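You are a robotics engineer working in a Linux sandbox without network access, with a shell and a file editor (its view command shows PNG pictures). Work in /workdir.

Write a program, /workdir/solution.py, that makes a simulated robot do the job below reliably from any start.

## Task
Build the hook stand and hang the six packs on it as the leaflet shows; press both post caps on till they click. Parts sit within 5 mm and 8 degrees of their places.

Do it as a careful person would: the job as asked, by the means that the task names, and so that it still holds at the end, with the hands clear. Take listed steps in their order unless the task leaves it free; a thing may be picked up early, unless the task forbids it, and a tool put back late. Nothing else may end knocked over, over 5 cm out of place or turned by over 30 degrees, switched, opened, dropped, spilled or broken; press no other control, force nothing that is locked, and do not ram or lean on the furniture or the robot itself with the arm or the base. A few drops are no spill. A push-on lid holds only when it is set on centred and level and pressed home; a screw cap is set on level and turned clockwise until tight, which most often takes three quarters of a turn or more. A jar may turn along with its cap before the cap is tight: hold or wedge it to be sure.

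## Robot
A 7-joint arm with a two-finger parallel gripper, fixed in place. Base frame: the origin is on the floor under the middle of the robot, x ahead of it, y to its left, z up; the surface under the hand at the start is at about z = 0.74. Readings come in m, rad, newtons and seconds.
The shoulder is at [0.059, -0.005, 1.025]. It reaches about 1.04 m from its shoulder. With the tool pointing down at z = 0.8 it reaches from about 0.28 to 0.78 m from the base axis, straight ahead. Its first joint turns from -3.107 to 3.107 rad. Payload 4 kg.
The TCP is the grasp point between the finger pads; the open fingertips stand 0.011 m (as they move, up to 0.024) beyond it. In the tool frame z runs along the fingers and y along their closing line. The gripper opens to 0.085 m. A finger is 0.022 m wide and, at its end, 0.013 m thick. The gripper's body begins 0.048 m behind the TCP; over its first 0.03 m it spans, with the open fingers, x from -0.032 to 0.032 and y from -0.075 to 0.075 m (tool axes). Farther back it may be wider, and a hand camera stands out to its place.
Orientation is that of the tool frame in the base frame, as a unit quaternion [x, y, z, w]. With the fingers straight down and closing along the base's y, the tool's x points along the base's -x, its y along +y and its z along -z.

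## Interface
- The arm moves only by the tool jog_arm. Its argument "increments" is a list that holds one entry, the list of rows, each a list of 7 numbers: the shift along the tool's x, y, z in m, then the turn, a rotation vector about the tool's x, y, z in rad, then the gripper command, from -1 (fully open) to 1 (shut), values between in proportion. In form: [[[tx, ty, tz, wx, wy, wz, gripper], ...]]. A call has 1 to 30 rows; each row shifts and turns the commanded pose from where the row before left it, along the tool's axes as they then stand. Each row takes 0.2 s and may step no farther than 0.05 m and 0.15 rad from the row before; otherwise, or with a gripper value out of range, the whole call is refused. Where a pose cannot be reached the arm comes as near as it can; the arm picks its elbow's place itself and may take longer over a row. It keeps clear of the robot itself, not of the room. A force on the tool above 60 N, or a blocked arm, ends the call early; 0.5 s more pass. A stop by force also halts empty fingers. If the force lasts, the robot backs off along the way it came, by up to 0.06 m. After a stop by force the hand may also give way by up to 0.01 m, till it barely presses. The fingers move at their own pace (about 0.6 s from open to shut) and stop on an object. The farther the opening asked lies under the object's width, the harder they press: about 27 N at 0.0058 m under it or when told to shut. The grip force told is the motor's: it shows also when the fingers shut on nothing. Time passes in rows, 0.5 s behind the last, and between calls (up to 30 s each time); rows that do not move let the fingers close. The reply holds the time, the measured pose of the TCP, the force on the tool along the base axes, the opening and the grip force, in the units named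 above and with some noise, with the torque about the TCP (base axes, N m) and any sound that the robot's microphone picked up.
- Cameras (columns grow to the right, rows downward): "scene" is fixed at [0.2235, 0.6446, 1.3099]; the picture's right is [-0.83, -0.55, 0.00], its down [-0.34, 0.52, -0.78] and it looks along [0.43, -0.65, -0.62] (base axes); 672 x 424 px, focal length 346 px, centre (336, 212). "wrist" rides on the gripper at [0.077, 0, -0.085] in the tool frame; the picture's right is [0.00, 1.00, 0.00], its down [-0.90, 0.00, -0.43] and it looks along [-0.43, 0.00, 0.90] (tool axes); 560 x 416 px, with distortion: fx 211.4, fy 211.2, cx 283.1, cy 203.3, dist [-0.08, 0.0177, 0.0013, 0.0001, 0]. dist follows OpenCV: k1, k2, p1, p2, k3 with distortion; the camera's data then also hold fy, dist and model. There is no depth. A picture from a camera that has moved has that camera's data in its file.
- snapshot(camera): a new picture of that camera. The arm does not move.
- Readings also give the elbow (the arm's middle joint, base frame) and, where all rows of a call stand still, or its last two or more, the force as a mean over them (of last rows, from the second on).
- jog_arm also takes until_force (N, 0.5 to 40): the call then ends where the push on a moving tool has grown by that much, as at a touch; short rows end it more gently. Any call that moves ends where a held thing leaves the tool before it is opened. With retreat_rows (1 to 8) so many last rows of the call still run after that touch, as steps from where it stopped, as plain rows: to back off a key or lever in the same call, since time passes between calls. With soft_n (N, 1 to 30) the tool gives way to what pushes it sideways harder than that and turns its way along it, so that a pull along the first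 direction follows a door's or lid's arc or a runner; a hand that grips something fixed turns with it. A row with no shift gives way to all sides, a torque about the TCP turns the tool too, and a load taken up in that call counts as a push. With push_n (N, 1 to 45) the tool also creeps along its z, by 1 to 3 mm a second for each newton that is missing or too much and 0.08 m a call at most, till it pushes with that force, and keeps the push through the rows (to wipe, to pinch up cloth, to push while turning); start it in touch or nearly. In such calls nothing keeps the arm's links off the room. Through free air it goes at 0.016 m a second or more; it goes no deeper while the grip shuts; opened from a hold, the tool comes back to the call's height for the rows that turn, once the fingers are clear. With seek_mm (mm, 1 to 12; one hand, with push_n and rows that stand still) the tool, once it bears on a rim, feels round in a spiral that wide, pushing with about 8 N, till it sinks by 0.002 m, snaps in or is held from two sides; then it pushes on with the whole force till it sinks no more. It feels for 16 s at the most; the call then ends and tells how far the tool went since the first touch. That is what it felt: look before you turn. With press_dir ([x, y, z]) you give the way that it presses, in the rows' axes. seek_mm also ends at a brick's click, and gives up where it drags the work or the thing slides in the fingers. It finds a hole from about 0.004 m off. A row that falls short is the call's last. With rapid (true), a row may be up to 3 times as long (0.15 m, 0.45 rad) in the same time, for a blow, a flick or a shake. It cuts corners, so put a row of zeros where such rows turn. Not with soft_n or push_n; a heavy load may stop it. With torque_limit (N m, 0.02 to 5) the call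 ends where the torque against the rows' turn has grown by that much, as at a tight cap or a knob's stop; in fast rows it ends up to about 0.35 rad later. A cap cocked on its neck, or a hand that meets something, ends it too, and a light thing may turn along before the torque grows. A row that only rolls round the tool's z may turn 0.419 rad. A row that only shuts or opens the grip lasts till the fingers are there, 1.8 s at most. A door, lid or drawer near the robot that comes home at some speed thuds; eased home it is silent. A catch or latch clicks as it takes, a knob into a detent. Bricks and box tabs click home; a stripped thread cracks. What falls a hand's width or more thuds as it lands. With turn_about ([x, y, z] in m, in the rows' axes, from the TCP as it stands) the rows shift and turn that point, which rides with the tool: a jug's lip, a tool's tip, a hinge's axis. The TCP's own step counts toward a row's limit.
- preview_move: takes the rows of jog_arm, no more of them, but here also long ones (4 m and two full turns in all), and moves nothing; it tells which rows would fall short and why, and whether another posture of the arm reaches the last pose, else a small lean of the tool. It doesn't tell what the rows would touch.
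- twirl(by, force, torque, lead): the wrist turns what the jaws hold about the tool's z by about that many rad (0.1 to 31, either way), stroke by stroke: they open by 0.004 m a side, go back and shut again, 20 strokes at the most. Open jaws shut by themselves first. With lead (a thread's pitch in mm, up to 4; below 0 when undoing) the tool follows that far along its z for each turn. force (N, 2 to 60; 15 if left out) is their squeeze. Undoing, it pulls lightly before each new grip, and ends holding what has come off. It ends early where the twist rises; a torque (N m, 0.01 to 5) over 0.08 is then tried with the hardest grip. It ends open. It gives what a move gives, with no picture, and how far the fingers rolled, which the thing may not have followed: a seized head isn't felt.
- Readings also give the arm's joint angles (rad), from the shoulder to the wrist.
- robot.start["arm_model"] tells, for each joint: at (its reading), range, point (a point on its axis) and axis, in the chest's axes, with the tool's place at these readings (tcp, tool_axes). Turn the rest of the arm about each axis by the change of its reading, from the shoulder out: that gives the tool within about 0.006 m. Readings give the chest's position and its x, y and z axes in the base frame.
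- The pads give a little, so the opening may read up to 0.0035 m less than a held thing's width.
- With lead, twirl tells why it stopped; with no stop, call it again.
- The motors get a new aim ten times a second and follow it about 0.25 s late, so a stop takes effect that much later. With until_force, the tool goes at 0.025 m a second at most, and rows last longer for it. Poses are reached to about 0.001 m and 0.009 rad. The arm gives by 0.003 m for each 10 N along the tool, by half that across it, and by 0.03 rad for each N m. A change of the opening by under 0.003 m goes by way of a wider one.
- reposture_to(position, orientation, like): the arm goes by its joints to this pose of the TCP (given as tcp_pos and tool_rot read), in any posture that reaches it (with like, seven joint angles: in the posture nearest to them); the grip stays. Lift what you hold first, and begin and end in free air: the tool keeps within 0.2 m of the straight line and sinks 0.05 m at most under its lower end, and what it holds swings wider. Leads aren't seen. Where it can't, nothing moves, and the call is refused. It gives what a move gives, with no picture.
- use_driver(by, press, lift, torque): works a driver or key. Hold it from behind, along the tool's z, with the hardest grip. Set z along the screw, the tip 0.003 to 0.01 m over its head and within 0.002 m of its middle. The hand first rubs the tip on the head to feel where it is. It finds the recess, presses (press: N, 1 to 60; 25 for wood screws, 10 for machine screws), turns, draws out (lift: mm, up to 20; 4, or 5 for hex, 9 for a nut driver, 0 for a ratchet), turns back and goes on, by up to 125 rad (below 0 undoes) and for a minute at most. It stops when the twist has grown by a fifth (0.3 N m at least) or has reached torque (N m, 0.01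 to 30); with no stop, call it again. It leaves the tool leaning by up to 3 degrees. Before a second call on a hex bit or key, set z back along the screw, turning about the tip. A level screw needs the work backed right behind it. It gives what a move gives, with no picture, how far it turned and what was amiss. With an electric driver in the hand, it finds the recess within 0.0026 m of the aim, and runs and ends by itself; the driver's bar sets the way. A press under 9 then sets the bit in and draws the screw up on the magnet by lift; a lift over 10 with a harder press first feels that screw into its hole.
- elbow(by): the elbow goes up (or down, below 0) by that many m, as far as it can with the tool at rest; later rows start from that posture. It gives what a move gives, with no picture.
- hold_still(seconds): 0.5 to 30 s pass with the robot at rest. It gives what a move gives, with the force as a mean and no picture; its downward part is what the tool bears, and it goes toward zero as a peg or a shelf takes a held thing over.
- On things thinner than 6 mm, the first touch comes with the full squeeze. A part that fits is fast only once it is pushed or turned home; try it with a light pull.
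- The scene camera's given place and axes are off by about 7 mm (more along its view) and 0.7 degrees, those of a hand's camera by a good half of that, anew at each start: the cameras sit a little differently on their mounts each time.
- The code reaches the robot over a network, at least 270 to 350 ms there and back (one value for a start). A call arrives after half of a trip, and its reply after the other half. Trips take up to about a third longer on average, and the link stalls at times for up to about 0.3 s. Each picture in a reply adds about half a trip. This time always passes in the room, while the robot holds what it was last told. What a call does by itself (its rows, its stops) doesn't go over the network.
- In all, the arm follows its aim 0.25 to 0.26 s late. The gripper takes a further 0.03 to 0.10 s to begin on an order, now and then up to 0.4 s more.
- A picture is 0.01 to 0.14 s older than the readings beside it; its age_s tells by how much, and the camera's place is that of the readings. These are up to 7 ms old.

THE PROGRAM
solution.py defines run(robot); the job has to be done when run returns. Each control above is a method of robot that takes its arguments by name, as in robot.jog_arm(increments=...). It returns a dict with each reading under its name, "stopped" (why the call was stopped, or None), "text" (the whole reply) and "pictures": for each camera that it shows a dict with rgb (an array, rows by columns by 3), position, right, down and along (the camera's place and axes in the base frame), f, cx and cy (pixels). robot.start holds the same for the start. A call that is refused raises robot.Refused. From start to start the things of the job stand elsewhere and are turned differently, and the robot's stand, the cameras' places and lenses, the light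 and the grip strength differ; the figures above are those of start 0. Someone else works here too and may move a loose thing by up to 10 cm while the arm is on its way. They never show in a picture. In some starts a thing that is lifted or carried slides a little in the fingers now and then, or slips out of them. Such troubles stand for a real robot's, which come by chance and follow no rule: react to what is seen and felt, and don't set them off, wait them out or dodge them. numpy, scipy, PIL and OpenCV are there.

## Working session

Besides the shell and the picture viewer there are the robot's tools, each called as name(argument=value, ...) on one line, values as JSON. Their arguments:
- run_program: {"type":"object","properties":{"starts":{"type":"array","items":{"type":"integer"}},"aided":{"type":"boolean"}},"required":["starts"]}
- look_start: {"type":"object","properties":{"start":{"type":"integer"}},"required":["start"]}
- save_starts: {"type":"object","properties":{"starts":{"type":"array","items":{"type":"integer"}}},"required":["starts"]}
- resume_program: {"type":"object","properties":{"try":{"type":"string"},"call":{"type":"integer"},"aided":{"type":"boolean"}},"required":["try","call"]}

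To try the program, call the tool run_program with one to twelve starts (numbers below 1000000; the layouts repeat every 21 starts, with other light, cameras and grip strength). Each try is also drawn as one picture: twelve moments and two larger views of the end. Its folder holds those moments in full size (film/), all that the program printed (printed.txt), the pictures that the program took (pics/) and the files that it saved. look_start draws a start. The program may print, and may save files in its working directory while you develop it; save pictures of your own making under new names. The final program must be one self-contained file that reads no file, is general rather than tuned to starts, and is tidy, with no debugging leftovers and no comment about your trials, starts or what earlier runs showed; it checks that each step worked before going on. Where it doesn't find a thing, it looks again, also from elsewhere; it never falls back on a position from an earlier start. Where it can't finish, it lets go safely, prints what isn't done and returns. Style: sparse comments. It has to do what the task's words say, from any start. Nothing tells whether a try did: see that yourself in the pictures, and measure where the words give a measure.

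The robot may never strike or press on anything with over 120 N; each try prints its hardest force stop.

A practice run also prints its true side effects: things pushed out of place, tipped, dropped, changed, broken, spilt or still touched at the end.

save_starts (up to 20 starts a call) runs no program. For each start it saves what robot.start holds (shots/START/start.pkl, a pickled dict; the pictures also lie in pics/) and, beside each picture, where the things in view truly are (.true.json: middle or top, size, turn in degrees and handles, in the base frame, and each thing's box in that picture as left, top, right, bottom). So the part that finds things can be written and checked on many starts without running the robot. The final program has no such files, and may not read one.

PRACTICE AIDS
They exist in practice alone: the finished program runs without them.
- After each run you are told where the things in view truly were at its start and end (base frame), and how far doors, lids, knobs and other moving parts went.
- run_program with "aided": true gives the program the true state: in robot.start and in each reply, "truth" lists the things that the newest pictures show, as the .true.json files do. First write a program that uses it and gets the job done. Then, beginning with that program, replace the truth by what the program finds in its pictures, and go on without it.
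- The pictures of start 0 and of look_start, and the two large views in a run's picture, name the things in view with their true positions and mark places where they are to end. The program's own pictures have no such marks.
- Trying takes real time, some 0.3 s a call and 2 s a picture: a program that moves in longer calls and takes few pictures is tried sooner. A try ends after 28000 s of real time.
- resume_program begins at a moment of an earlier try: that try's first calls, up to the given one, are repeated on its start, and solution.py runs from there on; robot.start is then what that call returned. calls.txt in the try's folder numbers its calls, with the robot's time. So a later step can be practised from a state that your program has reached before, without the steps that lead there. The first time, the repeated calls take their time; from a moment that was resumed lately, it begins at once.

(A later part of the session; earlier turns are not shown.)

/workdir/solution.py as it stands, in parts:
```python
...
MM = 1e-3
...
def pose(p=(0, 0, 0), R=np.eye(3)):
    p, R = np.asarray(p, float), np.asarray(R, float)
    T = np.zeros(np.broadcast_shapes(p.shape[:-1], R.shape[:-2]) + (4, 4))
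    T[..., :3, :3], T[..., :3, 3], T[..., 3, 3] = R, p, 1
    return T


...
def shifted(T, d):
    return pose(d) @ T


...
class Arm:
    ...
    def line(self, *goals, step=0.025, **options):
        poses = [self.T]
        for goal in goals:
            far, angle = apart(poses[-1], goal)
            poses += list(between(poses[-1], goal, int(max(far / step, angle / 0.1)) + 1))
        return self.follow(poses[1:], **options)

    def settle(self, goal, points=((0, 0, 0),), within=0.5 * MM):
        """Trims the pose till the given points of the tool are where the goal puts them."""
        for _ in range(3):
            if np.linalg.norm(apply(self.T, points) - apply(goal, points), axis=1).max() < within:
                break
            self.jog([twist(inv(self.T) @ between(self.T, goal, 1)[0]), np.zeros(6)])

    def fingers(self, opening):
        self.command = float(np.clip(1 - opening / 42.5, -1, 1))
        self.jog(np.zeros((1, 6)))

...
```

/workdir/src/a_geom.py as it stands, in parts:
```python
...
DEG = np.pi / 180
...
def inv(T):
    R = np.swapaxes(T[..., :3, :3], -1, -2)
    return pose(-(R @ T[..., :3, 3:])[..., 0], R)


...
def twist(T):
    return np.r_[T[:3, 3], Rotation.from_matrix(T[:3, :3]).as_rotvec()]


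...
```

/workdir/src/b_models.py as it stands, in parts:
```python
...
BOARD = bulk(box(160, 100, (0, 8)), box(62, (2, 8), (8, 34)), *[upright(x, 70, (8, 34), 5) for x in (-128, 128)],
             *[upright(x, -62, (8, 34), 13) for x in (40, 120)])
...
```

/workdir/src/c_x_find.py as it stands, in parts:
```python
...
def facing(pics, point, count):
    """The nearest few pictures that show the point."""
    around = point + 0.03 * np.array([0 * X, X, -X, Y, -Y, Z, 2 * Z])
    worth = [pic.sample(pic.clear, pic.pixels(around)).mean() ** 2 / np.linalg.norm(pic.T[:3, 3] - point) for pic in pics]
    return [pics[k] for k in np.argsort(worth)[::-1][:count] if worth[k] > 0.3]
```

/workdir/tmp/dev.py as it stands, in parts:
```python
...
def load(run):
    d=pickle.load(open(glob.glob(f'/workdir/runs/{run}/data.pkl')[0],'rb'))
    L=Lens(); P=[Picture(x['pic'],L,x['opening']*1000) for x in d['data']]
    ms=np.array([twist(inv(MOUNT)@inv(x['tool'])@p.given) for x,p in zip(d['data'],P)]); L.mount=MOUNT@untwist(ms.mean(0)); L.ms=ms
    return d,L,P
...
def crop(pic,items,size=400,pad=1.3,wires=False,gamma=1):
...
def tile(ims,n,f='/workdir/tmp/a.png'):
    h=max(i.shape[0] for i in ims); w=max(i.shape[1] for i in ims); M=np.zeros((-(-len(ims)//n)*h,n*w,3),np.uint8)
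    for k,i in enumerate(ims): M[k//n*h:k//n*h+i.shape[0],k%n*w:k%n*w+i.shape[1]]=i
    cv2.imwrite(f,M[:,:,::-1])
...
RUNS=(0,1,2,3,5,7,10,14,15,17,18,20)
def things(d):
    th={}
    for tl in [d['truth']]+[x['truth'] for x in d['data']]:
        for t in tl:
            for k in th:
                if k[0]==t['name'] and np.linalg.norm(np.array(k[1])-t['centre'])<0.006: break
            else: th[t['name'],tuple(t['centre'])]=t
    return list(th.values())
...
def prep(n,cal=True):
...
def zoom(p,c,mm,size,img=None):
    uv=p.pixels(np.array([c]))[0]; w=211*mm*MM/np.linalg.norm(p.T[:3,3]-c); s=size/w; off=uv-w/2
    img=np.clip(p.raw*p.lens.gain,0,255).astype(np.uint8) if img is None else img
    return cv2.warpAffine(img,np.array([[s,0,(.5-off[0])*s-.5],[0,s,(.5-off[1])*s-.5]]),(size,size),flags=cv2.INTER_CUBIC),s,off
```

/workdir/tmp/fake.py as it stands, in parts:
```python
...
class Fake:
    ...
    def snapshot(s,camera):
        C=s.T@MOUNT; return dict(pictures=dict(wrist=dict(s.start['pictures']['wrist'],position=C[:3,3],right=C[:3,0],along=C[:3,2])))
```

```bash
cd /workdir && cat src/h_job.py src/i_work.py
```

```text
# ---------------------------------------------------------------- the job

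class Part:
    def __init__(self, kind, T, mark=1.0):
        self.kind, self.T, self.mark = kind, T, mark
        self.slot, self.pics = None, []

    @property
    def centre(self):
        return apply(self.T, self.kind.body.centre)


class Slot:
    """A place on the stand: the kind of part, where it ends in the stand's frame, and how far above it sets off."""

    def __init__(self, step, name, x, y, z, rise):
        self.step, self.kind, self.goal, self.rise, self.part = step, KINDS[name], at(x, y, z), rise, None


BAR_Z = PLATE + SHOULDER
CLIP_Z = BAR_Z + NOTCH_FLOOR - CLIP_DEPTH
CAP_Z = 186
PACK_Z = CLIP_Z + 6.5 + ROD_RADIUS - HOLE_RADIUS - HOLE_Z
COLUMNS = (('blue', -80), ('orange', 0), ('green', 80))
COUNTS = {'sign': 1, 'blue': 2, 'green': 2, 'orange': 2, 'cap': 2, 'bar': 1, 'hook': 3}


def leaflet_steps():
    return ([Slot('a post', 'post', x, POST_Y, PLATE, 52) for x in (-POST_X, POST_X)]
            + [Slot('the notched bar', 'bar', 0, POST_Y, BAR_Z, 56)]
            + [Slot('a post cap', 'cap', x, POST_Y, CAP_Z, 28) for x in (-POST_X, POST_X)]
            + [Slot('a hook', 'hook', x, POST_Y, CLIP_Z, 40) for _, x in COLUMNS]
            + [Slot(f'the {row} {colour} pack', colour, x, y, PACK_Z, 0)
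               for row, y in (('rear', 8), ('front', -26)) for colour, x in COLUMNS]
            + [Slot('the header sign', 'sign', 0, POST_Y, CLIP_Z, 42)])


def lifted(T, mm):
    return shifted(T, Z * mm * MM)


class Scene:
    """What is where, and the looking that it takes to know."""

    def __init__(self, robot):
        self.arm = Arm(robot, self.obstacles)
        self.fixed, self.parts, self.held = [(bulk(box(3000, 3000, (-100, 300))), pose(Z * TABLE))], [], None
        self.stand = self.tray = self.board = self.leaflet = self.bench = None

    def things(self, *but):
        return [(part.kind.body, part.T) for part in self.parts if part is not self.held and part not in but]

    def obstacles(self, *but):
        return self.fixed + ([] if self.stand is None else [(BASE, self.stand)]) + self.things(*but)

    def judge(self, kind, pics, *but):
        """A judge that is not misled by known things which look like the kind."""
        alike = {'hook': [(RACK, self.tray), (LEAFLET, self.leaflet)], 'bar': [(BASE, self.stand), (LEAFLET, self.leaflet)]}
        alike['post'] = alike['hook']
        return Judge(kind, pics, self.things(*but) + [(STRIP, self.stand)] + alike.get(kind.name, []))

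    def views(self, *wishes):
        pics = []
        for target, distance, options in wishes:
            try:
                pics.append(self.arm.view(target, distance, **options))
            except Dropped:
                raise
            except Trouble:
                note('no view', target)  #dbg
                continue
        return pics

    def find_base(self, pics):
        area = Area(np.eye(4), (-0.1, 0.85), (-0.75, 0.8), 5 * MM)
        for bearing, radius in ((12, 0.45), (55, 0.45), (-35, 0.45), (30, 0.6), (-10, 0.6), (75, 0.4)):
            pics += self.views((apply(rot(Z, bearing * DEG), [radius, 0, TABLE]), 0.5, {}))
            balance(self.arm.lens, pics, apply(rot(Z, bearing * DEG), [0.5, 0, TABLE]))
            for T, mark in Judge(KINDS['base'], pics, []).search(area, 2)[:1]:
                note('base', mark)  #dbg
                if mark > 0.35:
                    return T
        raise Trouble('the base is nowhere to be seen')

    def find_fixtures(self, pics):
        """The tray lies left of the base, the board right of it and the leaflet behind."""
        def facing_out(T, out):
            return T if T[:3, 0] @ out > 0 else T @ HALF_TURN[0]

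        base, others = self.stand[:3, 3], [(BASE, self.stand)]
        radial = pose(base) @ rot(Z, heading(base))
        found = Judge(KINDS['tray'], pics, others).search(Area(radial, (-0.25, 0.35), (0.15, 0.45), 8 * MM), 2)
        if not found or found[0][1] < 0.3:
            return False
        self.tray = facing_out(found[0][0], base)
        found = Judge(KINDS['board'], pics, others).search(Area(self.tray, (-0.15, 0.15), (-0.75, -0.45), 8 * MM), 2)
        if not found or found[0][1] < 0.3:
            return False
        self.board = facing_out(found[0][0], self.tray[:3, 0])
        judge, near = Judge(KINDS['leaflet'], pics, []), facing(pics, apply(self.tray @ at(210, -300), PANEL.centre), 6)
        if not near:
            return False
        grid = np.array([self.tray @ at(x, y) @ rot(Z, a) for x in range(140, 300, 12) for y in range(-440, -170, 12) for a in (-0.1, 0, 0.1)])
        self.leaflet, mark = judge.trim(judge.polish(grid[judge.cover(grid, near).argmax()], near, 0.4), near)
        note('fixtures', found[0][1], mark)  #dbg
        return mark > 0.3

    def set_fixtures(self):
        self.bench = Area(self.tray, (-0.27, 0.4), (-0.8, 0.3))
        self.fixed = [(GROUND, pose(Z * TABLE)), (BOARD, self.board), (LEAFLET, self.leaflet)] + [
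            (shape, self.tray) for shape in (TRAY, RACK, SHELVES, NEXT_BENCH)]

    def survey(self):
        arm, pics = self.arm, []
        arm.line(lifted(arm.T, max(1100 - arm.T[2, 3] / MM, 1)))
        self.stand = self.find_base(pics)
        base = self.stand[:3, 3]
        for spread, out, far in ((30, 0.1, 0.5), (42, 0.0, 0.52), (20, 0.15, 0.46), (None, 0, 0)):
            if spread is None:
                raise Trouble('the tray, the board and the leaflet are not all to be seen')
            pics += self.views(*[(apply(rot(Z, k * spread * DEG), base + unit(base * [1, 1, 0]) * out * (k == 0)), far, {})
                                 for k in (1, 0, -1)])
            balance(arm.lens, pics, base)
            if self.find_fixtures(pics):
                break
        self.set_fixtures()
        self.fixed += CLUTTER + [(bulk(box(180, (-100, 40), (0, 210))), self.board)]
        places = [(-170, -600), (90, -580), (-190, -380), (-190, -150), (-190, 90), (60, 130), (190, 60), (110, -90)]
        pics += self.views(*[(apply(self.tray @ at(*place), 0 * X), 0.33, {}) for place in places])
        out = heading(self.tray[:3, 0])
        pics += self.views(*[(base + self.tray[:3, 1] * aside, far, dict(roll=out + roll, wish=Z + lean @ self.tray[:3, :2].T))
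                             for aside, far, roll, lean in (
            (0.05, 0.24, np.pi / 2, np.array([0, 0])), (0, 0.3, np.pi, np.array([0, 0])),
            (0, 0.3, 0.0, np.array([-0.5, 0])), (-0.04, 0.24, -np.pi / 2, np.array([0, 0.3])))])
        self.stand, self.tray, self.board = calibrate(
            arm.lens, [(KINDS[name].edges, T) for name, T in (('base', self.stand), ('tray', self.tray), ('board', self.board))], pics)
        self.leaflet = Judge(KINDS['leaflet'], pics, []).trim(self.leaflet, facing(pics, apply(self.leaflet, PANEL.centre), 6))[0]
        self.parts = [Part(KINDS['post'], self.board @ T) for T in HOLDERS]
        self.pics = pics
        for name, count in COUNTS.items():
            found = self.judge(KINDS[name], pics).search(self.bench, count + (5 if name == 'hook' else 2))
            self.parts += [Part(KINDS[name], T, mark) for T, mark in found[:count] if mark > 0.15]
            note(name, *[mark for _, mark in found])  #dbg
        self.set_fixtures()
        for part in [part for part in self.parts if part.mark < 0.42]:
            self.inspect(part)
        for name, count in COUNTS.items():
            self.complete(KINDS[name], count)
        note('survey', dump=self)  #dbg

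    def close_ups(self, point, count, but=None, distance=0.17):
        pics = []
        for _ in range(count):
            pics += self.views((point, distance, dict(besides=pics, hiders=self.obstacles(but))))
        return pics

    def inspect(self, part):
        """Looks closely at a loose part; says whether it is still there. One that is gone is forgotten."""
        size = part.kind.body.radius
        part.pics = self.close_ups(part.centre, 2, part, 0.13 + 0.7 * size)
        judge = self.judge(part.kind, part.pics, part)
        found = [judge.trim(part.T, part.pics)]
        if part.kind.name != 'post' or found[0][1] < 0.3:
            found.append(judge.near(part.centre))
        T, mark = max(found, key=lambda f: f[1])
        note('inspect', part.kind.name, *[f[1] for f in found], part=(part, T))  #dbg
        if mark < 0.3:
            self.parts.remove(part)
            return False
        part.T, part.mark = T, mark
        return True

    def complete(self, kind, count, around=None):
        """Looks about till count parts of the kind are known: first round a point, then all over the bench."""
        places = [apply(self.tray @ at(x, y), 0 * X) for x in (-190, 20, 200) for y in range(150, -760, -220)]
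        if around is not None:
            places = [around - 0.06 * unit(around * [1, 1, 0])] + sorted(places, key=lambda p: np.linalg.norm(p - around))
        pics = []
        for place in places:
            if sum(part.kind is kind for part in self.parts) >= count:
                return True
            place = place * [1, 1, 0] + Z * TABLE
            pics = pics[-4:] + self.close_ups(place, 2, distance=0.3)
            for T, mark in self.judge(kind, pics).search(Area(pose(place), (-0.22, 0.22), (-0.22, 0.22)), 4)[:2]:
                note('candidate', kind.name, mark, T[:3, 3])  #dbg
                if mark > 0.2 and self.bench.holds(T[:3, 3]) and sum(part.kind is kind for part in self.parts) < count:
                    self.parts.append(Part(kind, T, mark))
                    self.inspect(self.parts[-1])
        return sum(part.kind is kind for part in self.parts) >= count


class Job(Scene):
    def __init__(self, robot):
        super().__init__(robot)
        self.slots = leaflet_steps()

    def carrier(self, slot):
        """The hook that a pack's slot is on."""
        return next(s.part for s in self.slots if s.kind.name == 'hook' and s.goal[0, 3] == slot.goal[0, 3])

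    def way_in(self, slot):
        """The poses that lead a part into its slot."""
        goal = self.stand @ slot.goal
        if slot.kind.body is not PACK:
            return np.array([lifted(goal, slot.rise), goal])
        hook = self.carrier(slot).T
        root, bend, tip = apply(hook, ROD * MM)
        R = axes_from(Z, np.cross(root - bend, Z))
        rest = root + (bend - root) * ((goal[:3, 3] - root) @ self.stand[:3, 1]) / ((bend - root) @ self.stand[:3, 1])
        holes = [tip - R[:, 1] * 12 * MM, tip, bend + Z * MM, rest, rest - Z * (HOLE_RADIUS - ROD_RADIUS - 0.7) * MM]
        return np.array([pose(hole, R) @ at(z=-HOLE_Z) for hole in holes])

    def grip_costs(self, kind, path, things, some=slice(None)):
        """For each grip its least cost on the path, with the twin pose and the angles that give it."""
        grips = GRIPS[kind.name]
        cost, q = hold_costs(self.arm, path @ np.array(kind.twins)[:, None], grips.T[some], grips.width[some], things)
        best, each = cost.argmin(0), np.arange(cost.shape[1])
        return cost[best, each], best, q[best, each]

    def way_out(self, part):
        return np.array([lifted(part.T, 45), part.T])

    def free_spots(self, part, count):
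        """Places on the bench with room round them, the handiest first."""
        grid = np.array([(x, y, 0) for x in range(-160, 330, 20) for y in range(-740, 250, 20)]) * MM
        things = self.obstacles(part)[1:]
        spots, costs = [], []
        for floor in (0, 8 * MM):
            points = apply(self.tray, grid) + Z * floor
            room = np.min([shape.depth(apply(inv(T), points + Z * 2 * MM)).min(1) for shape, T in things
                           if not floor or shape not in (TRAY, BOARD)], 0)
            if floor:
                room = np.minimum(room, np.minimum(np.minimum(grid[:, 0] + 0.04, 0.125 - grid[:, 0]), 0.115 - np.abs(grid[:, 1])))
            for p, r in zip(points[room > 0.03], room[room > 0.03]):
                spots.append(p)
                costs.append(((np.hypot(*p[:2]) - 0.5) / 0.15) ** 2 - 40 * min(r, 0.085) + np.linalg.norm(p - part.centre))
        chosen = []
        for k in np.argsort(costs):
            if all(np.linalg.norm(spots[k] - p) > 0.07 for p in chosen):
                chosen.append(spots[k])
        return chosen[:count]

    def stopovers(self, part, count=5):
        """Steady poses in which the part can be set down."""
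        kind, poses = part.kind, []
        for spot, rest, yaw in itertools.product(self.free_spots(part, count), STEADY.get(kind.name, [np.eye(4)]), range(0, 360, 30)):
            if yaw < 360 / len(kind.twins) or rest[2, 2] < 0.5:
                T = rot(Z, yaw * DEG) @ rest @ pose(-kind.body.centre)
                poses.append(shifted(T, spot - Z * apply(T, kind.body.corners)[:, 2].min()))
        poses = np.array(poses).reshape(-1, 4, 4)
        things = self.obstacles(part)
        clear = gap(shape_cloud(kind.body), lifted(poses, 9), things, 10 * MM) > 4 * MM
        return poses[clear & (apply(inv(self.tray) @ poses, kind.body.corners)[:, :, 0].min(1) > -0.195)]

    def plan(self, part, place_cost, *but):
        """The cheapest way to bring the part to hand: its cost, the grip, the twin, the angles and a stopover or None."""
        kind, things = part.kind, self.obstacles(part, *but)
        grips = GRIPS[kind.name]
        pick, twin, q = self.grip_costs(kind, self.way_out(part), things)
        pick = pick + grips.cost
        g = (pick + place_cost).argmin()
        best = (pick[g] + place_cost[g], g, twin[g], q[g], None)
        if best[0] < 7 or not np.isfinite(pick).any() or kind.name in ('post', 'sign'):
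            return best
        stops = self.stopovers(part)
        if not len(stops):
            return best
        twins = np.array(kind.twins[::len(kind.twins) // 8 or 1])
        paths = (np.stack([lifted(stops, 45), stops], 1)[:, None] @ twins[:, None]).reshape(-1, 2, 4, 4)
        sides = []
        for cost in (pick, place_cost + grips.cost):
            some = varied(grips, cost, 8)
            total = hold_costs(self.arm, paths, grips.T[some], grips.width[some], things)[0] + cost[some]
            sides.append((total.reshape(len(stops), -1), some))
        (first, some), (second, _) = sides
        tilt = np.arccos(np.clip(stops[:, 2, 2], -1, 1))
        total = 2 + first.min(1) + tilt + np.minimum(second.min(1, initial=np.inf), 30)
        k = total.argmin()
        if total[k] >= best[0]:
            return best
        t, g = divmod(first[k].argmin(), len(some))
        return total[k], some[g], twin[some[g]], q[some[g]], stops[k] @ twins[t]

    def approach(self, T, q):
        arm = self.arm
        near, reached = arm.kin.solve(T[None], q[None], 10, relax=False)
        if not reached[0]:
            raise Trouble('a pose is out of reach')
        arm.travel(near[0])

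    def pick(self, part, g, twin, q):
        arm, kind = self.arm, part.kind
        grip, width = GRIPS[kind.name].T[g], GRIPS[kind.name].width[g]
        part.T = part.T @ kind.twins[twin]
        self.approach(part.T @ grip @ at(z=-BACK), q)
        pic = arm.look()
        judge = self.judge(kind, part.pics + [pic], part)
        T, mark = judge.trim(part.T, judge.pics)
        here = judge.trim(T, [pic])[1]
        note('pick', kind.name, g, mark, here, twist(inv(part.T) @ T) * 1000, part=(part, T))  #dbg
        if here < 0.2:
            raise Trouble('the part has moved')
        part.T = self.levelled(kind, T, part.T)
        goal = part.T @ grip
        way = np.array([goal @ at(z=-back) for back in (0, 15, 30)])
        wide = next((w for w in (22, 16, 12) if gap(hand_cloud(min(width + w, 85)), way, self.obstacles(part)[1:]).min() > 3 * MM), 8)
        arm.fingers(min(width + wide, 85))
        arm.line(goal @ at(z=-BACK + 15))
        if not arm.line(goal, until_force=5, step=0.01):
            note('bump', arm.stopped, twist(inv(goal) @ arm.T) * 1000)  #dbg
            if apart(goal, arm.T)[0] > 3 * MM:
                arm.line(goal @ at(z=-BACK))
                raise Trouble('something is in the way of the fingers')
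        arm.settle(goal)
        arm.fingers(0)
        note('grip', width, arm.opening, arm.reply['finger_force'], arm.force, twist(inv(goal) @ arm.T) * 1000)  #dbg
        if not max(width - 4.5, 0.8) < arm.opening < width + 2.5:
            arm.fingers(min(width + wide, 85))
            arm.line(goal @ at(z=-BACK))
            raise Trouble('the fingers missed the part')
        slip = twist(inv(goal) @ arm.T) * [1, 0, 1, 0, 1, 0]
        self.held, arm.width = part, width
        self.hold(inv(grip @ untwist(slip)))
        arm.line(lifted(arm.T, 45), until_force=15, step=0.01)
        note('lifted', arm.stopped, arm.force, arm.opening)  #dbg

    def hold(self, grip):
        self.arm.load = (self.held.kind.body, grip)

    def levelled(self, kind, T, like):
        """T without the lean that a part standing on a flat face cannot have, and a round part turned as like is."""
        if len(kind.twins) > 2:
            T = pose(T[:3, 3], axes_from(T[:3, 2], like[:3, 0]))
        if kind.name != 'hook' and T[2, 2] > np.cos((12 if kind.name in ('cap', 'sign') else 4) * DEG):
            centre = pose(kind.body.centre)
            T = pose((T @ centre)[:3, 3], axes_from(Z, T[:3, 0])) @ inv(centre)
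        return T

    def bring(self, path, twins):
        """Carries the held part to the start of the path; gives the path as it is then to be run."""
        arm = self.arm
        paths = path @ np.array(twins)[:, None]
        cost, q = hold_costs(arm, paths, inv(arm.load[1])[None], [arm.width], self.obstacles())
        k = cost[:, 0].argmin()
        if not np.isfinite(cost[k, 0]):
            raise Trouble('the part cannot be put there as it is held')
        self.approach(paths[k, 0] @ inv(arm.load[1]), q[k, 0])
        return twins[k]

    def release(self, slot=None):
        arm, part = self.arm, self.held
        part.T, part.slot = arm.T @ arm.load[1], slot
        arm.load = self.held = None
        arm.fingers(arm.width + 9)
        arm.line(arm.T @ at(z=-25), until_force=8, step=0.01)
        arm.line(arm.T @ at(z=25 - BACK))

    def set_down(self, T):
        arm = self.arm
        self.bring(np.array([lifted(T, 45), T]), [np.eye(4)])
        self.check_hold(arm.look())
        arm.line(lifted(T, 12) @ inv(arm.load[1]), until_force=4)
        arm.line(lifted(T, -8) @ inv(arm.load[1]), until_force=2, step=0.002)
        note('set down', arm.stopped, twist(inv(T) @ arm.T @ arm.load[1]) * 1000)  #dbg
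        self.release()

    def check_hold(self, pic):
        kind, grip = self.held.kind, self.arm.load[1]
        T, mark = fit(kind.edges, pic.tool @ grip, [pic], loose=(1.5, 0.3, 1.5, 0.5, 2, 0.5), frame=pic.tool)
        note('in hand', mark, twist(inv(pic.tool) @ T @ inv(grip)) * 1000, self.arm.force, part=(self.held, T))  #dbg

    def fetch(self, slot):
        """Gets a part for the slot into the hand, held so that it can go in."""
        kind = slot.kind
        for _ in range(8):
            loose = [part for part in self.parts if part.kind is kind and not part.slot]
            if not loose:
                if not self.complete(kind, sum(part.kind is kind for part in self.parts) + 1, self.lost):
                    raise Trouble('the part is nowhere to be seen')
                continue
            place_cost = self.grip_costs(kind, self.way_in(slot), self.obstacles())[0]
            part = min(loose, key=lambda p: self.plan(p, place_cost)[0]) if len(loose) > 1 else loose[0]
            self.arm.fingers(85)
            self.lost = part.centre
            if not self.inspect(part):
                continue
            part.T = self.levelled(kind, part.T, part.T)
            cost, g, twin, q, stop = self.plan(part, place_cost)
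            note('plan', kind.name, cost, g, stop is not None, np.isfinite(place_cost).sum())  #dbg
            if not np.isfinite(cost):
                raise Trouble('the part cannot be gripped')
            self.pick(part, g, twin, q)
            if stop is None:
                return
            self.set_down(stop)
        raise Trouble('the part cannot be brought to hand')

    def seat(self, slot):
        arm, kind = self.arm, slot.kind
        twin = self.bring(self.way_in(slot), kind.twins)
        pic = arm.look()
        self.check_hold(pic)
        T, mark = fit(KINDS['base'].edges, self.stand, [pic], loose=(2, 2, 0.2, 1, 1, 1), flat=True,
                      others=self.things() + [(kind.body, pic.tool @ arm.load[1])])
        note('stand', mark, twist(inv(self.stand) @ T) * 1000)  #dbg
        tools = self.way_in(slot) @ twin @ inv(arm.load[1])
        arm.line(tools[0])
        arm.settle(tools[0], [0 * X, arm.load[1][:3, 3]])
        if kind.body is PACK:
            arm.line(*tools[1:], until_force=3, step=0.005)
        else:
            arm.line(lifted(tools[-1], -5), until_force=25 if kind.name == 'cap' else 10, step=0.004)
        error = lambda: twist(inv(self.way_in(slot)[-1]) @ arm.T @ arm.load[1] @ inv(twin)) * 1000  #dbg
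        note('in', arm.stopped, error(), arm.force, arm.reply['text'][-150:] if 'click' in arm.reply['text'] else '')  #dbg
        if kind.body is not PACK and (arm.T[2, 3] - tools[-1, 2, 3]) > 3 * MM:
            arm.jog(np.zeros((3, 6)), push_n=12, seek_mm=4, press_dir=(-arm.T[2, :3]).tolist())
            note('seek', arm.stopped, error(), arm.force, arm.reply['text'][-300:])  #dbg
        slot.part = self.held
        self.release(slot)
        slot.part.T = self.way_in(slot)[-1]
        arm.fingers(85) if arm.body_gap(arm.T[None], self.obstacles(), 10 * MM, 85)[0] > 5 * MM else None
        if kind.name in ('hook', 'bar', 'cap'):
            part = slot.part
            pics = self.close_ups(part.centre, 2, part, 0.13 + 0.7 * kind.body.radius)
            T, mark = self.judge(kind, pics, part).trim(part.T, pics)
            note('placed', mark, twist(inv(part.T) @ T) * 1000, part=(part, T))  #dbg
            if kind.name == 'hook' and mark > 0.3:
                part.T = T

    def build(self):
        self.lost = None
        for slot in self.slots:
            for attempt in range(3):
                try:
                    note('---', slot.step)  #dbg
                    self.fetch(slot)
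                    self.seat(slot)
                    break
                except Trouble as trouble:
                    note('TROUBLE', trouble, self.arm.stopped)  #dbg
                    if self.held or attempt == 2:
                        raise


STEADY = {'hook': [rot(X, 0.07)], 'cap': tilted(X, 0, 90)}


def varied(grips, cost, count):
    """The cheapest few grips that differ in the way that the hand points."""
    chosen = []
    for g in np.argsort(cost)[:np.isfinite(cost).sum()]:
        if all(np.abs(grips.T[g, :3, :3] - grips.T[k, :3, :3]).max() > 0.2 for k in chosen):
            chosen.append(g)
    return np.array(chosen[:count], int)


def run(robot):
    job = Job(robot)
    try:
        job.survey()
        job.build()
    except Trouble as trouble:
        print('not done:', trouble)
```

```bash
cd /workdir && cat tmp/dev.py tmp/harness.py tmp/fake.py tmp/t3.py tmp/t5.py
```

```text
import sys,glob,pickle,json,time,os
import numpy as np,cv2
for f in sorted(glob.glob('/workdir/src/*.py')): exec(compile(open(f).read(),f,'exec'))
BASE_LOOKS=[(BASE,'dark'),(STRIP,'yellow')]
def tpose(t,shape):
    R=rot(Z,t['yaw']*DEG); return pose(t['centre'])@R@pose(-shape.centre)
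def load(run):
    d=pickle.load(open(glob.glob(f'/workdir/runs/{run}/data.pkl')[0],'rb'))
    L=Lens(); P=[Picture(x['pic'],L,x['opening']*1000) for x in d['data']]
    ms=np.array([twist(inv(MOUNT)@inv(x['tool'])@p.given) for x,p in zip(d['data'],P)]); L.mount=MOUNT@untwist(ms.mean(0)); L.ms=ms
    return d,L,P
def draw(im,pic,shape,T,s=1,col=(255,0,255),colour=None,off=(0,0)):
    pts,sl,o,st=edge_matches(shape,colour,T,pic,2)
    for (u,v),q in zip((pic.pixels(pts)+.5-off)*s-.5,st): cv2.circle(im,(int(u*16),int(v*16)),12,col if q>2 else (0,255,255),-1,16,4)
def wire(im,pic,solids,T,s=1,col=(255,0,255),off=(0,0)):
    for so in solids:
        for a,b,n,m in so.edges:
            if n@m>0.9: continue
            uv=(pic.pixels(apply(T,np.linspace(a,b,8)))+.5-off)*s-.5; uv=uv[(np.abs(uv)<4000).all(1)]
            if len(uv)>1: cv2.polylines(im,[(uv*16).astype(np.int32)],False,col,1,16,4)
def big(pic,s): return cv2.resize(pic.raw,None,fx=s,fy=s,interpolation=cv2.INTER_CUBIC)
def crop(pic,items,size=400,pad=1.3,wires=False,gamma=1):
    sh,T=items[0][:2]; uv=pic.pixels(apply(T,sh.corners)); uv=uv[(np.abs(uv)<2000).all(1)]
    if not len(uv): return np.zeros((size,size,3),np.uint8)
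    c=(uv.min(0)+uv.max(0))/2; w=min(max(np.ptp(uv,axis=0).max()*pad,30),560); s=size/w; off=c-w/2
    im=cv2.warpAffine(pic.raw,np.array([[s,0,(.5-off[0])*s-.5],[0,s,(.5-off[1])*s-.5]]),(size,size),flags=cv2.INTER_CUBIC)
    if gamma!=1: im=(255*(im/255.)**gamma).astype(np.uint8)
    for it in items:
        if wires or not hasattr(it[0],'edge'): wire(im,pic,it[0].solids,it[1],s,off=off)
        else: draw(im,pic,it[0],it[1],s,colour=it[2] if len(it)>2 else None,off=off)
    return im
def tile(ims,n,f='/workdir/tmp/a.png'):
    h=max(i.shape[0] for i in ims); w=max(i.shape[1] for i in ims); M=np.zeros((-(-len(ims)//n)*h,n*w,3),np.uint8)
    for k,i in enumerate(ims): M[k//n*h:k//n*h+i.shape[0],k%n*w:k%n*w+i.shape[1]]=i
    cv2.imwrite(f,M[:,:,::-1])
def fpic(f,L=None,op=85):
    j=json.load(open(f.replace('.png','.json'))); j['rgb']=cv2.imread(f)[:,:,::-1]; return Picture(j,L or Lens(MOUNT if 'wrist' in f else None),op)
np.set_printoptions(suppress=True,precision=3,linewidth=170)
RUNS=(0,1,2,3,5,7,10,14,15,17,18,20)
def things(d):
    th={}
    for tl in [d['truth']]+[x['truth'] for x in d['data']]:
        for t in tl:
            for k in th:
                if k[0]==t['name'] and np.linalg.norm(np.array(k[1])-t['centre'])<0.006: break
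            else: th[t['name'],tuple(t['centre'])]=t
    return list(th.values())
COL={'rim block pack':'blue','drain powder pack':'orange','camphor tablet pack':'green'}
def prep(n,cal=True):
    d,L,P=load(f'007_start{n}'); th=things(d)
    B=[tpose(t,BASE) for t in th if 'base' in t['name']][0]
    balance(L,P[:3],B[:3,3])
    f=f'/workdir/tmp/fix{n}.pkl'
    if cal:
        if not os.path.exists(f):
            B,=calibrate(L,[(BASE_LOOKS,B)],[p for p in P if np.linalg.norm(p.T[:3,3]-B[:3,3])<.56]); pickle.dump((L.fix,B),open(f,'wb'))
        L.fix,B=pickle.load(open(f,'rb'))
    return d,L,P,th,B
NAME={'base':'hook stand base','post':'stand post','bar':'notched bar','cap':'post cap','hook':'display hook','sign':'header sign',**{v:k for k,v in COL.items()}}
def err(kind,T,th):
    c=apply(T,kind.body.centre); ts=[t for t in th if t['name']==NAME[kind.name]]
    if not ts: return '?'
    t=min(ts,key=lambda t:np.linalg.norm(c-t['centre'])); e=(c-t['centre'])*1000
    if np.linalg.norm(e)>40: return 'FALSE'+str((c*1000).round().astype(int))
    return f"{e[0]:.0f},{e[1]:.0f},{e[2]:.0f} t{np.arccos(np.clip(T[2,2],-1,1))/DEG:.0f}/{t['tilt']:.0f}"
def zoom(p,c,mm,size,img=None):
    uv=p.pixels(np.array([c]))[0]; w=211*mm*MM/np.linalg.norm(p.T[:3,3]-c); s=size/w; off=uv-w/2
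    img=np.clip(p.raw*p.lens.gain,0,255).astype(np.uint8) if img is None else img
    return cv2.warpAffine(img,np.array([[s,0,(.5-off[0])*s-.5],[0,s,(.5-off[1])*s-.5]]),(size,size),flags=cv2.INTER_CUBIC),s,off


import pickle, time, traceback
_LOG, _CALLS, _EVENTS, _run = None, [], [], run
NAME={'base':'hook stand base','post':'stand post','bar':'notched bar','cap':'post cap','hook':'display hook','sign':'header sign','blue':'rim block pack','orange':'drain powder pack','green':'camphor tablet pack'}
def _fmt(v):
    if isinstance(v,np.ndarray): return '['+' '.join(f'{x:.1f}' if np.abs(v).max()>1.5 else f'{x:.3f}' for x in v.ravel())+']'
    if isinstance(v,(float,np.floating)): return f'{v:.2f}'
    return str(v).replace('\n',' | ')
def note(*a,part=None,dump=None):
    extra=''; last=_CALLS[-1][2] if _CALLS else {}
    if part is not None and last.get('truth') is not None:
        c=apply(part[1],part[0].kind.body.centre); ts=[t for t in last['truth'] if t['name']==NAME[part[0].kind.name]]
        if ts:
            t=min(ts,key=lambda t:np.linalg.norm(c-t['centre'])); e=(c-t['centre'])*1000
            extra=f" <err {e[0]:.1f},{e[1]:.1f},{e[2]:.1f} t{np.arccos(np.clip(part[1][2,2],-1,1))/DEG:.0f}/{t['tilt']:.0f}>"
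    j=_JOB[0] if _JOB else None
    if j is not None:
        _EVENTS.append(dict(what=a[0],call=len(_CALLS),fix=j.arm.lens.fix,gain=j.arm.lens.gain,stand=j.stand,tray=j.tray,board=j.board,leaflet=j.leaflet,
            parts=[(p.kind.name,p.T,j.slots.index(p.slot) if p.slot else None,p is j.held) for p in j.parts],load=j.arm.load and j.arm.load[1],T=j.arm.T.copy(),q=j.arm.q,
            part=part and (part[0].kind.name,part[1],j.parts.index(part[0]) if part[0] in j.parts else None)))
    if _LOG: print(len(_CALLS),f"{last.get('time_s',0):.0f}s",f'c{time.process_time():.0f}',*map(_fmt,a),extra,file=_LOG,flush=True)
_JOB=[]
_init=Job.__init__
def _init2(self,robot): _init(self,robot); _JOB[:]=[self]
Job.__init__=_init2
class _Rec:
    def __init__(s,r): s.r,s.start,s.Refused=r,r.start,r.Refused
    def __getattr__(s,name):
        def call(**k):
            try: out=getattr(s.r,name)(**k)
            except s.Refused as e:
                _CALLS.append((name,k,dict(refused=str(e),time_s=_CALLS[-1][2].get('time_s',0) if _CALLS else 0))); raise
            keep=dict(out); keep['pictures']={c:{**p,'rgb':cv2.imencode('.png',np.ascontiguousarray(p['rgb']))[1]} for c,p in (out.get('pictures') or {}).items()}
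            _CALLS.append((name,k,keep)); return out
        return call
def run(robot):
    global _LOG
    _LOG=open('log.txt','w')
    try: _run(_Rec(robot))
    except Exception: traceback.print_exc(file=_LOG); print(traceback.format_exc()[-600:])
    finally:
        note('end'); _LOG.flush()
        pickle.dump(dict(start=dict(robot.start),calls=_CALLS,events=_EVENTS),open('rec.pkl','wb'))
exec(open('tmp/dev.py').read())
class Fake:
    class Refused(Exception): pass
    def __init__(s,n):
        s.start=pickle.load(open(f'shots/{n}/start.pkl','rb')); s.start['truth']=json.load(open(f'shots/{n}/pics/000_scene.true.json'))['things']
        s.k=Kinematics(s.start); s.q=np.array(s.start['joint angles']); s.n=0
    def rep(s):
        T=s.k.forward(s.q[None])[0][0]; s.T=T; s.n+=1
        return dict(s.start,tcp_pos=T[:3,3],tool_rot=Rotation.from_matrix(T[:3,:3]).as_quat(),time_s=s.n,**{'joint angles':s.q})
    def jog_arm(s,increments,**k):
        s.rep(); T=s.T
        for r in increments[0]: T=T@untwist(np.array(r[:6])); s.q=s.k.solve(T[None],s.q[None],8,False)[0][0]
        return s.rep()
    def reposture_to(s,position,orientation,like): s.q=np.array(like); return s.rep()
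    def hold_still(s,seconds): return s.rep()
    def snapshot(s,camera):
        C=s.T@MOUNT; return dict(pictures=dict(wrist=dict(s.start['pictures']['wrist'],position=C[:3,3],right=C[:3,0],along=C[:3,2])))
exec(open('tmp/dev.py').read())
for n in eval(sys.argv[1]):
    d,L,P,th,B=prep(n); t0=time.time()
    A=Area(pose(B[:3,3]),(-.5,.4),(-.5,.55),8*MM)
    f=Judge(KINDS['tray'],P,[(BASE,B)]).search(A,4)[:2]
    f=sorted(f,key=lambda f:-heading(f[0][:3,3]))
    Tt=f[0][0]; Tt=Tt if Tt[:3,0]@B[:3,3]>0 else Tt@HALF_TURN[0]
    Tb,mb=Judge(KINDS['board'],P,[(BASE,B)]).search(Area(Tt,(-.15,.15),(-.75,-.45),8*MM),2)[0]; Tb=Tb if Tb[:3,0]@Tt[:3,0]>0 else Tb@HALF_TURN[0]
    J=Judge(KINDS['leaflet'],P,[]); Tl=Tt@at(212,-300); pp=facing(P,apply(Tl,PANEL.centre),6); G=np.array([Tl@at(u,v) for u in range(-60,61,10) for v in range(-120,121,10)]); Tl,ml=J.trim(J.polish(G[J.cover(G,pp).argmax()],pp,.4),pp)
    print('==',n,'tray',round(f[0][1],2),(Tt[:3,3]*1000).round(),round(heading(Tt[:3,0])/DEG,1),'board',round(mb,2),(twist(inv(Tt)@Tb)*np.repeat([1000,1/DEG],3))[[0,1,5]].round(),'leaf',round(ml,2),(twist(inv(Tt)@Tl)*np.repeat([1000,1/DEG],3))[[0,1,5]].round(),round(time.time()-t0,1))
    others=[(STRIP,B)]; A=Area(Tt,(-.27,.4),(-.8,.3)); out=[('base',B),('tray',Tt),('board',Tb),('leaflet',Tl)]
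    for name,c in (('sign',1),('blue',2),('green',2),('orange',2),('cap',2),('bar',1),('hook',3)):
        t0=time.time(); k=KINDS[name]
        ex=[(RACK,Tt),(LEAFLET,Tl)] if name=='hook' else [(BASE,B)] if name=='bar' else []
        f=Judge(k,P,others+ex).search(A,c+2+3*(name=='hook'))[:c+1]
        print('  ',name,'|'.join(f"{m:.2f} {err(k,T,th)}" for T,m in f if m>.08),end=';' if name not in('orange','hook') else '\n')
        f=[x for x in f[:c] if x[1]>.15]
        others+=[(k.body,T) for T,m in f]; out+=[(name,T) for T,m in f]
    pickle.dump(out,open(f'tmp/found{n}.pkl','wb'))
import time; t=time.time()
exec(open('tmp/dev.py').read()); print(time.time()-t,{k:len(g.T) for k,g in GRIPS.items()})
note=lambda *a,**k:None
exec(open('tmp/fake.py').read().split('\n',1)[1])
for n in eval(sys.argv[1]):
    F=pickle.load(open(f'tmp/found{n}.pkl','rb')); D=dict(F); j=Job(Fake(n))
    j.stand,j.tray,j.board,j.leaflet=[D[k] for k in('base','tray','board','leaflet')]; j.set_fixtures()
    j.parts=[Part(KINDS['post'],j.board@T) for T in HOLDERS]+[Part(KINDS[k],T) for k,T in F[4:]]
    for p in j.parts: p.T=j.levelled(p.kind,p.T,p.T)
    out=[]; t=time.time()
    for s in j.slots:
        loose=[p for p in j.parts if p.kind is s.kind and not p.slot]
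        pc=j.grip_costs(s.kind,j.way_in(s),j.obstacles())[0]
        plans=[j.plan(p,pc) for p in loose]; k=int(np.argmin([p[0] for p in plans])); c,g,tw,q,stop=plans[k]; p=loose[k]
        out.append(f"{s.kind.name[:2]}{np.isfinite(pc).sum()}:{c:.1f}{'R' if stop is not None else ''}@{np.arccos(-GRIPS[s.kind.name].T[g][2,2])/DEG:.0f}")
        p.T=j.way_in(s)[-1]; p.slot=s; s.part=p
    print(n,round(time.time()-t),' '.join(out),flush=True)
```

View /workdir/start0/pics/000_scene.png

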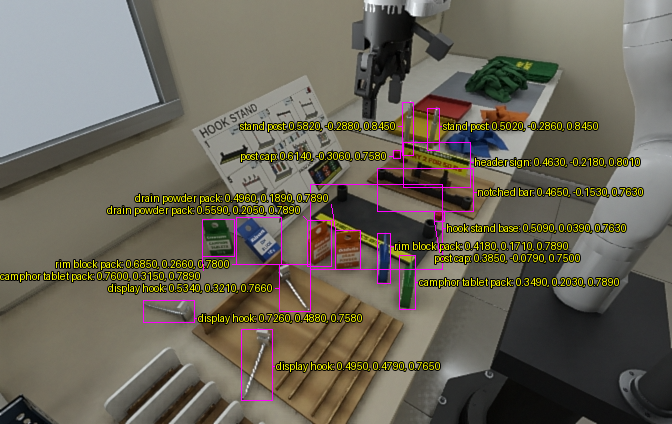

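```bash
cd /workdir && export OMP_NUM_THREADS=1 OPENBLAS_NUM_THREADS=1 && cat > tmp/t6.py <<'EOF'
exec(open('tmp/dev.py').read())
for n in RUNS:
    F=pickle.load(open(f'tmp/found{n}.pkl','rb')); D=dict(F)
    d=pickle.load(open(f'runs/007_start{n}/data.pkl','rb')); th=things(d)
    print(n,*[ (k,(twist(inv(D['board'])@D[k])*np.repeat([1000,1/DEG],3)).round()) for k in('bar','sign') if k in D], [ (np.array(t['size'])*1000).round() for t in th if t['name'] in('notched bar','header sign')])
d,L,P,th,B=prep(21 if 0 else 15)
F=pickle.load(open(f'tmp/found15.pkl','rb')); D=dict(F)
ims=[]
for p in facing(P,D['sign'][:3,3],4):
    ims.append(crop(p,[(BOARD,D['board'])],size=600,pad=1.1,wires=False) if 0 else zoom(p,D['sign'][:3,3]+Z*.03,380,600)[0])
tile(ims,2)
EOF
python3 tmp/t6.py
```

```text
0 ('bar', array([-0., 70.,  8., -2.,  0.,  0.])) ('sign', array([-2.,  6., 12.,  1.,  2., -0.])) [array([280.,  23.,  30.]), array([190.,  13.,  97.])]
1 ('bar', array([   0.,   70.,    8.,   -0.,   -1., -180.])) ('sign', array([-2.,  8., 11.,  3.,  2., -0.])) [array([280.,  23.,  30.]), array([190.,  13.,  97.])]
2 ('bar', array([-178.,  -32.,    0.,   -0.,    0.,   93.])) ('sign', array([-1.,  9., 11.,  5.,  2., -0.])) [array([280.,  23.,  30.]), array([190.,  13.,  97.])]
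3 ('bar', array([ 101., -148.,    0.,   -1.,   -3., -178.])) ('sign', array([-1., -1., 14., -7.,  0., -0.])) [array([280.,  23.,  30.]), array([190.,  13.,  97.])]
5 ('bar', array([  4., 161.,  -1.,  -0.,   0.,  12.])) ('sign', array([-0., -4., 10., -8.,  1., -0.])) [array([280.,  23.,  30.]), array([190.,  13.,  97.])]
7 ('bar', array([-1., 70.,  9., -1., -0., -0.])) ('sign', array([-3., 11., 12.,  7.,  2., -0.])) [array([280.,  23.,  30.]), array([190.,  13.,  97.])]
10 ('bar', array([ 0., 69.,  8., -2.,  0., -0.])) ('sign', array([ 0.,  0., 13., -5., -0., -0.])) [array([280.,  23.,  30.]), array([190.,  13.,  97.])]
14 ('bar', array([ -19., -144.,   -0.,    0.,    1.,  169.])) ('sign', array([ 1.,  6.,  9.,  1.,  0., -0.])) [array([280.,  23.,  30.]), array([190.,  13.,  97.])]
15 ('bar', array([-164.,   81.,   10.,   -1.,    1.,  101.])) ('sign', array([-16.,  12.,  12.,   7.,   3.,  -1.])) [array([280.,  23.,  30.]), array([190.,  13.,  97.])]
17 ('bar', array([ 0., 69.,  8., -2., -0.,  0.])) ('sign', array([-1.,  9., 12.,  5.,  2., -0.])) [array([280.,  23.,  30.]), array([190.,  13.,  97.])]
18 ('bar', array([ 55., 115.,   1.,   0.,   0.,  -1.])) ('sign', array([-1., 11., 12.,  7.,  1., -0.])) [array([280.,  23.,  30.]), array([190.,  13.,  97.])]
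20 ('bar', array([  -0.,   70.,    8.,   -0.,   -2., -180.])) ('sign', array([-10.,  10.,  13.,   6.,   2.,  -0.])) [array([280.,  23.,  30.]), array([190.,  13.,  97.])]
```

View /workdir/tmp/a.png

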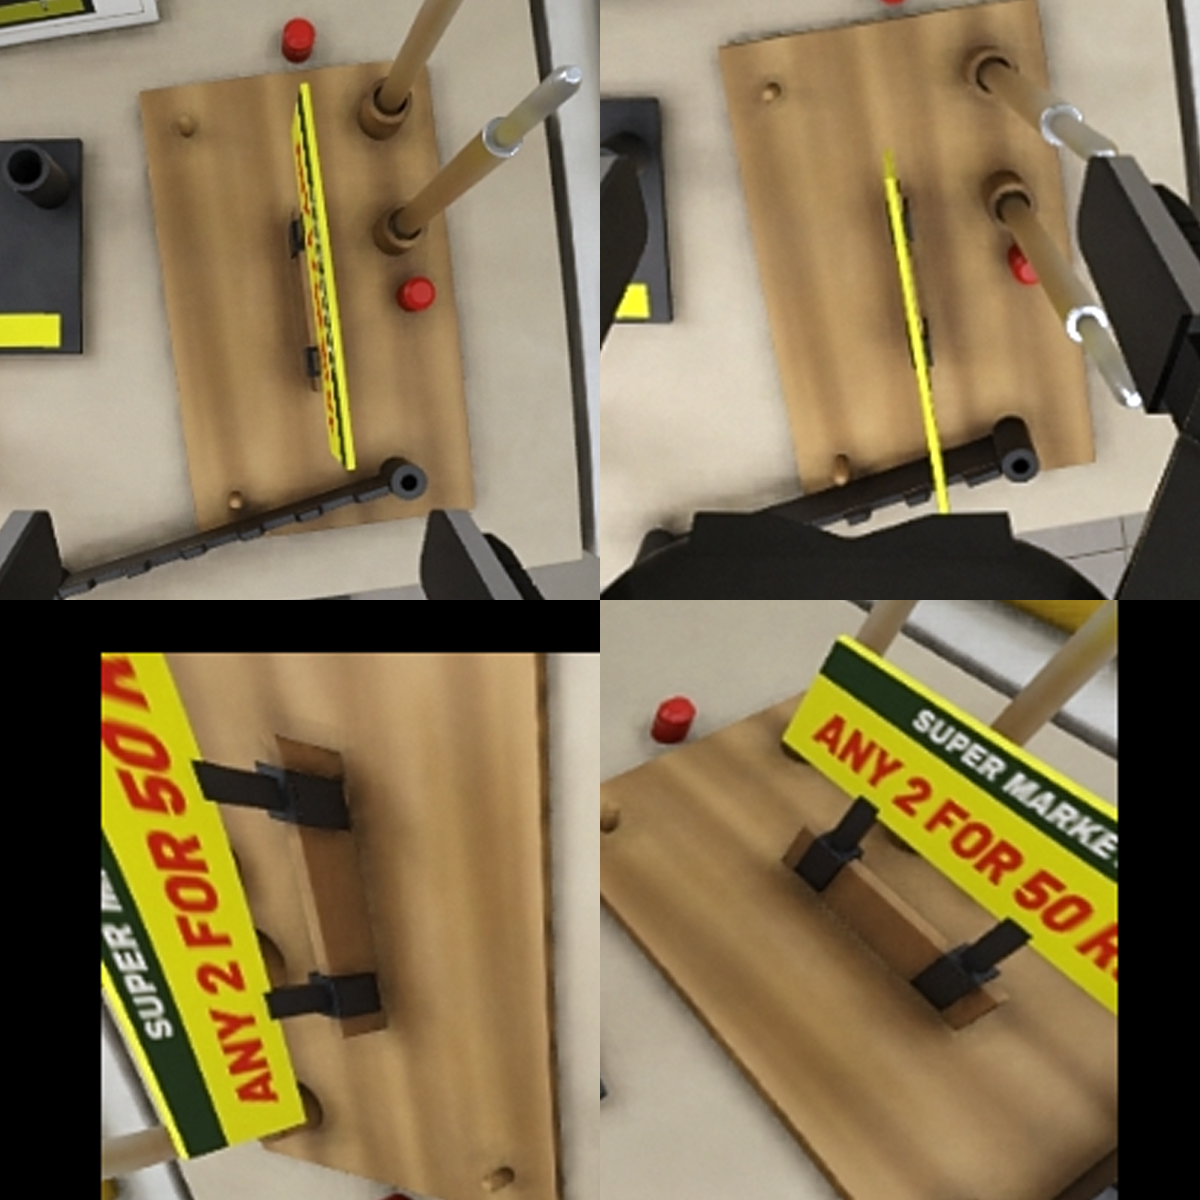

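```bash
cd /workdir && cat > tmp/exp1.py <<'EOF'

def run(robot):
    arm=Arm(robot,lambda:[])
    th=robot.start['truth']; post=min([t for t in th if t['name']=='stand post'],key=lambda t:t['centre'][0]); c=np.array(post['centre'])
    for w in (60,40,30,20,12,8,0,10,14,16,85,0):
        arm.fingers(w); print(w,round(arm.opening,1),arm.reply['time_s'],arm.reply['finger_force'],end=' | ')
    R=np.diag([-1.,1,-1])
    T=pose([c[0],c[1]-0.068,1.02],R)
    arm.line(pose([c[0],c[1]-0.068,1.09],R),T)
    for y in (68,55):
        T=pose([c[0],c[1]-y*MM,0.93],R); arm.line(T); arm.settle(T)
        arm.line(shifted(T,-Z*0.075),until_force=2,step=0.003)
        print('\n',y,arm.stopped,(arm.T[:3,3]-c-Z*.097)*1000,arm.force,arm.reply['text'])
        robot.snapshot(camera='scene'); robot.snapshot(camera='wrist')
        arm.line(T)
    arm.line(pose([c[0],c[1]-0.068,1.02],R))
EOF
cat src/*.py tmp/exp1.py | grep -v '#dbg' > solution.py
```

```text
(no output)
```

run_program(starts=[0], aided=true)

```text
start 0: the program ran to its end; ended at 52 s after 30 calls; force stops 0; side effects: none; picture: runs/008_start0/film.png
truly, at the start (base frame, m): hook stand base middle [0.509, 0.039, 0.763], turned 177.0 degrees; notched bar middle [0.465, -0.153, 0.763], turned -1.0 degrees; stand post middle [0.502, -0.286, 0.845], turned -91.0 degrees; stand post middle [0.582, -0.288, 0.845], turned -91.0 degrees; display hook middle [0.726, 0.488, 0.758], turned 107.0 degrees; rim block pack middle [0.685, 0.266, 0.78], turned 92.0 degrees; rim block pack middle [0.418, 0.171, 0.789], turned 119.0 degrees; display hook middle [0.495, 0.479, 0.765], turned -158.0 degrees; drain powder pack middle [0.559, 0.205, 0.789], turned 77.0 degrees; drain powder pack middle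 [0.496, 0.189, 0.789], turned -137.0 degrees; display hook middle [0.534, 0.321, 0.766], turned -112.0 degrees; camphor tablet pack middle [0.349, 0.203, 0.789], turned 110.0 degrees; camphor tablet pack middle [0.76, 0.315, 0.789], turned -140.0 degrees; header sign middle [0.463, -0.218, 0.801], turned -1.0 degrees; post cap middle [0.614, -0.306, 0.758], turned 6.0 degrees; post cap middle [0.385, -0.079, 0.75], turned 172.0 degrees
truly, at the end (base frame, m): hook stand base middle [0.509, 0.039, 0.763], turned 177.0 degrees; notched bar middle [0.465, -0.153, 0.763], turned -1.0 degrees; stand post middle [0.502, -0.286, 0.845], turned -91.0 degrees; stand post middle [0.582, -0.288, 0.845], turned -91.0 degrees; display hook middle [0.726, 0.488, 0.758], turned 107.0 degrees; rim block pack middle [0.685, 0.266, 0.78], turned 92.0 degrees; rim block pack middle [0.418, 0.171, 0.789], turned 119.0 degrees; display hook middle [0.495, 0.479, 0.765], turned -158.0 degrees; drain powder pack middle [0.559, 0.205, 0.789], turned 77.0 degrees; drain powder pack middle [0.496, 0.189, 0.789], turned -137.0 degrees; display hook middle [0.534, 0.321, 0.766], turned -112.0 degrees; camphor tablet pack middle [0.349, 0.203, 0.789], turned 110.0 degrees; camphor tablet pack middle [0.76, 0.315, 0.789], turned -140.0 degrees; header sign middle [0.463, -0.218, 0.801], turned -1.0 degrees; post cap middle [0.614, -0.306, 0.758], turned 6.0 degrees; post cap middle [0.385, -0.079, 0.75], turned 172.0 degrees
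60 60.5 1.2 0.0 | 40 40.3 2.5 0.1 | 30 30.6 3.8 0.1 | 20 20.4 5.2 0.0 | 12 11.8 6.5 0.0 | 8 8.5 7.8 0.1 | 0 0.0 9.1 22.3 | 10 10.1 10.4 0.1 | 14 14.0 11.6 0.1 | 16 16.2 13.3 0.0 | 85 85.3 14.8 0.1 | 0 0.3 16.5 22.1 | 
 68 None [ -0.1 -68.1 -87.3] [0.3 0.4 0.6] time_s: 33.2
tcp_pos: [0.5019, -0.3541, 0.8547]
tool_rot: [0.001, 1.0, -0.001, -0.002]
contact_force: [0.3, 0.4, 0.6]
ft_torque: [-0.02, -0.04, 0.0]
opening: 0.0003
finger_force: 21.8
joint angles: [-1.206, 1.391, -1.695, 1.297, 1.429, 1.738, 3.026]
elbow: [0.1957, -0.3913, 1.1064]
joints allow a turn about the tool's z of: [6.283, 0.0]
chest position: [-0.0, 0.0, 1.0246]
chest axes: [[1.0, 0.0, 0.0], [0.0, 1.0, 0.0], [0.0, 0.0, 1.0]]

 55 None [ -0.4 -55.  -87.5] [ 0.4 -0.2 -0.1] time_s: 47.3
tcp_pos: [0.5016, -0.341, 0.8545]
tool_rot: [0.0, 1.0, 0.0, -0.001]
contact_force: [0.4, -0.2, -0.1]
ft_torque: [0.03, 0.01, 0.01]
opening: 0.0003
finger_force: 22.3
joint angles: [-1.204, 1.381, -1.681, 1.333, 1.41, 1.723, 2.99]
elbow: [0.1965, -0.3875, 1.1123]
joints allow a turn about the tool's z of: [6.283, 0.0]
chest position: [-0.0, 0.0, 1.0246]
chest axes: [[1.0, 0.0, 0.0], [0.0, 1.0, 0.0], [0.0, 0.0, 1.0]]
```

```bash
cd /workdir && ls runs/008_start0/pics && python3 - <<'EOF'
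import cv2,glob,numpy as np
fs=sorted(glob.glob('runs/008_start0/pics/*scene.png'))[-2:]
ims=[cv2.resize(cv2.imread(f)[20:180,340:500],None,fx=4,fy=4,interpolation=cv2.INTER_CUBIC) for f in fs]
ws=[cv2.resize(cv2.imread(f),(640,475)) for f in sorted(glob.glob('runs/008_start0/pics/*wrist.png'))[-2:]]
cv2.imwrite('tmp/a.png',np.vstack([np.hstack(ims),np.hstack(ws)]))
EOF
```

```text
000_scene.json
000_scene.png
000_wrist.json
000_wrist.png
024_scene.json
024_scene.png
025_wrist.json
025_wrist.png
034_scene.json
034_scene.png
035_wrist.json
035_wrist.png
```

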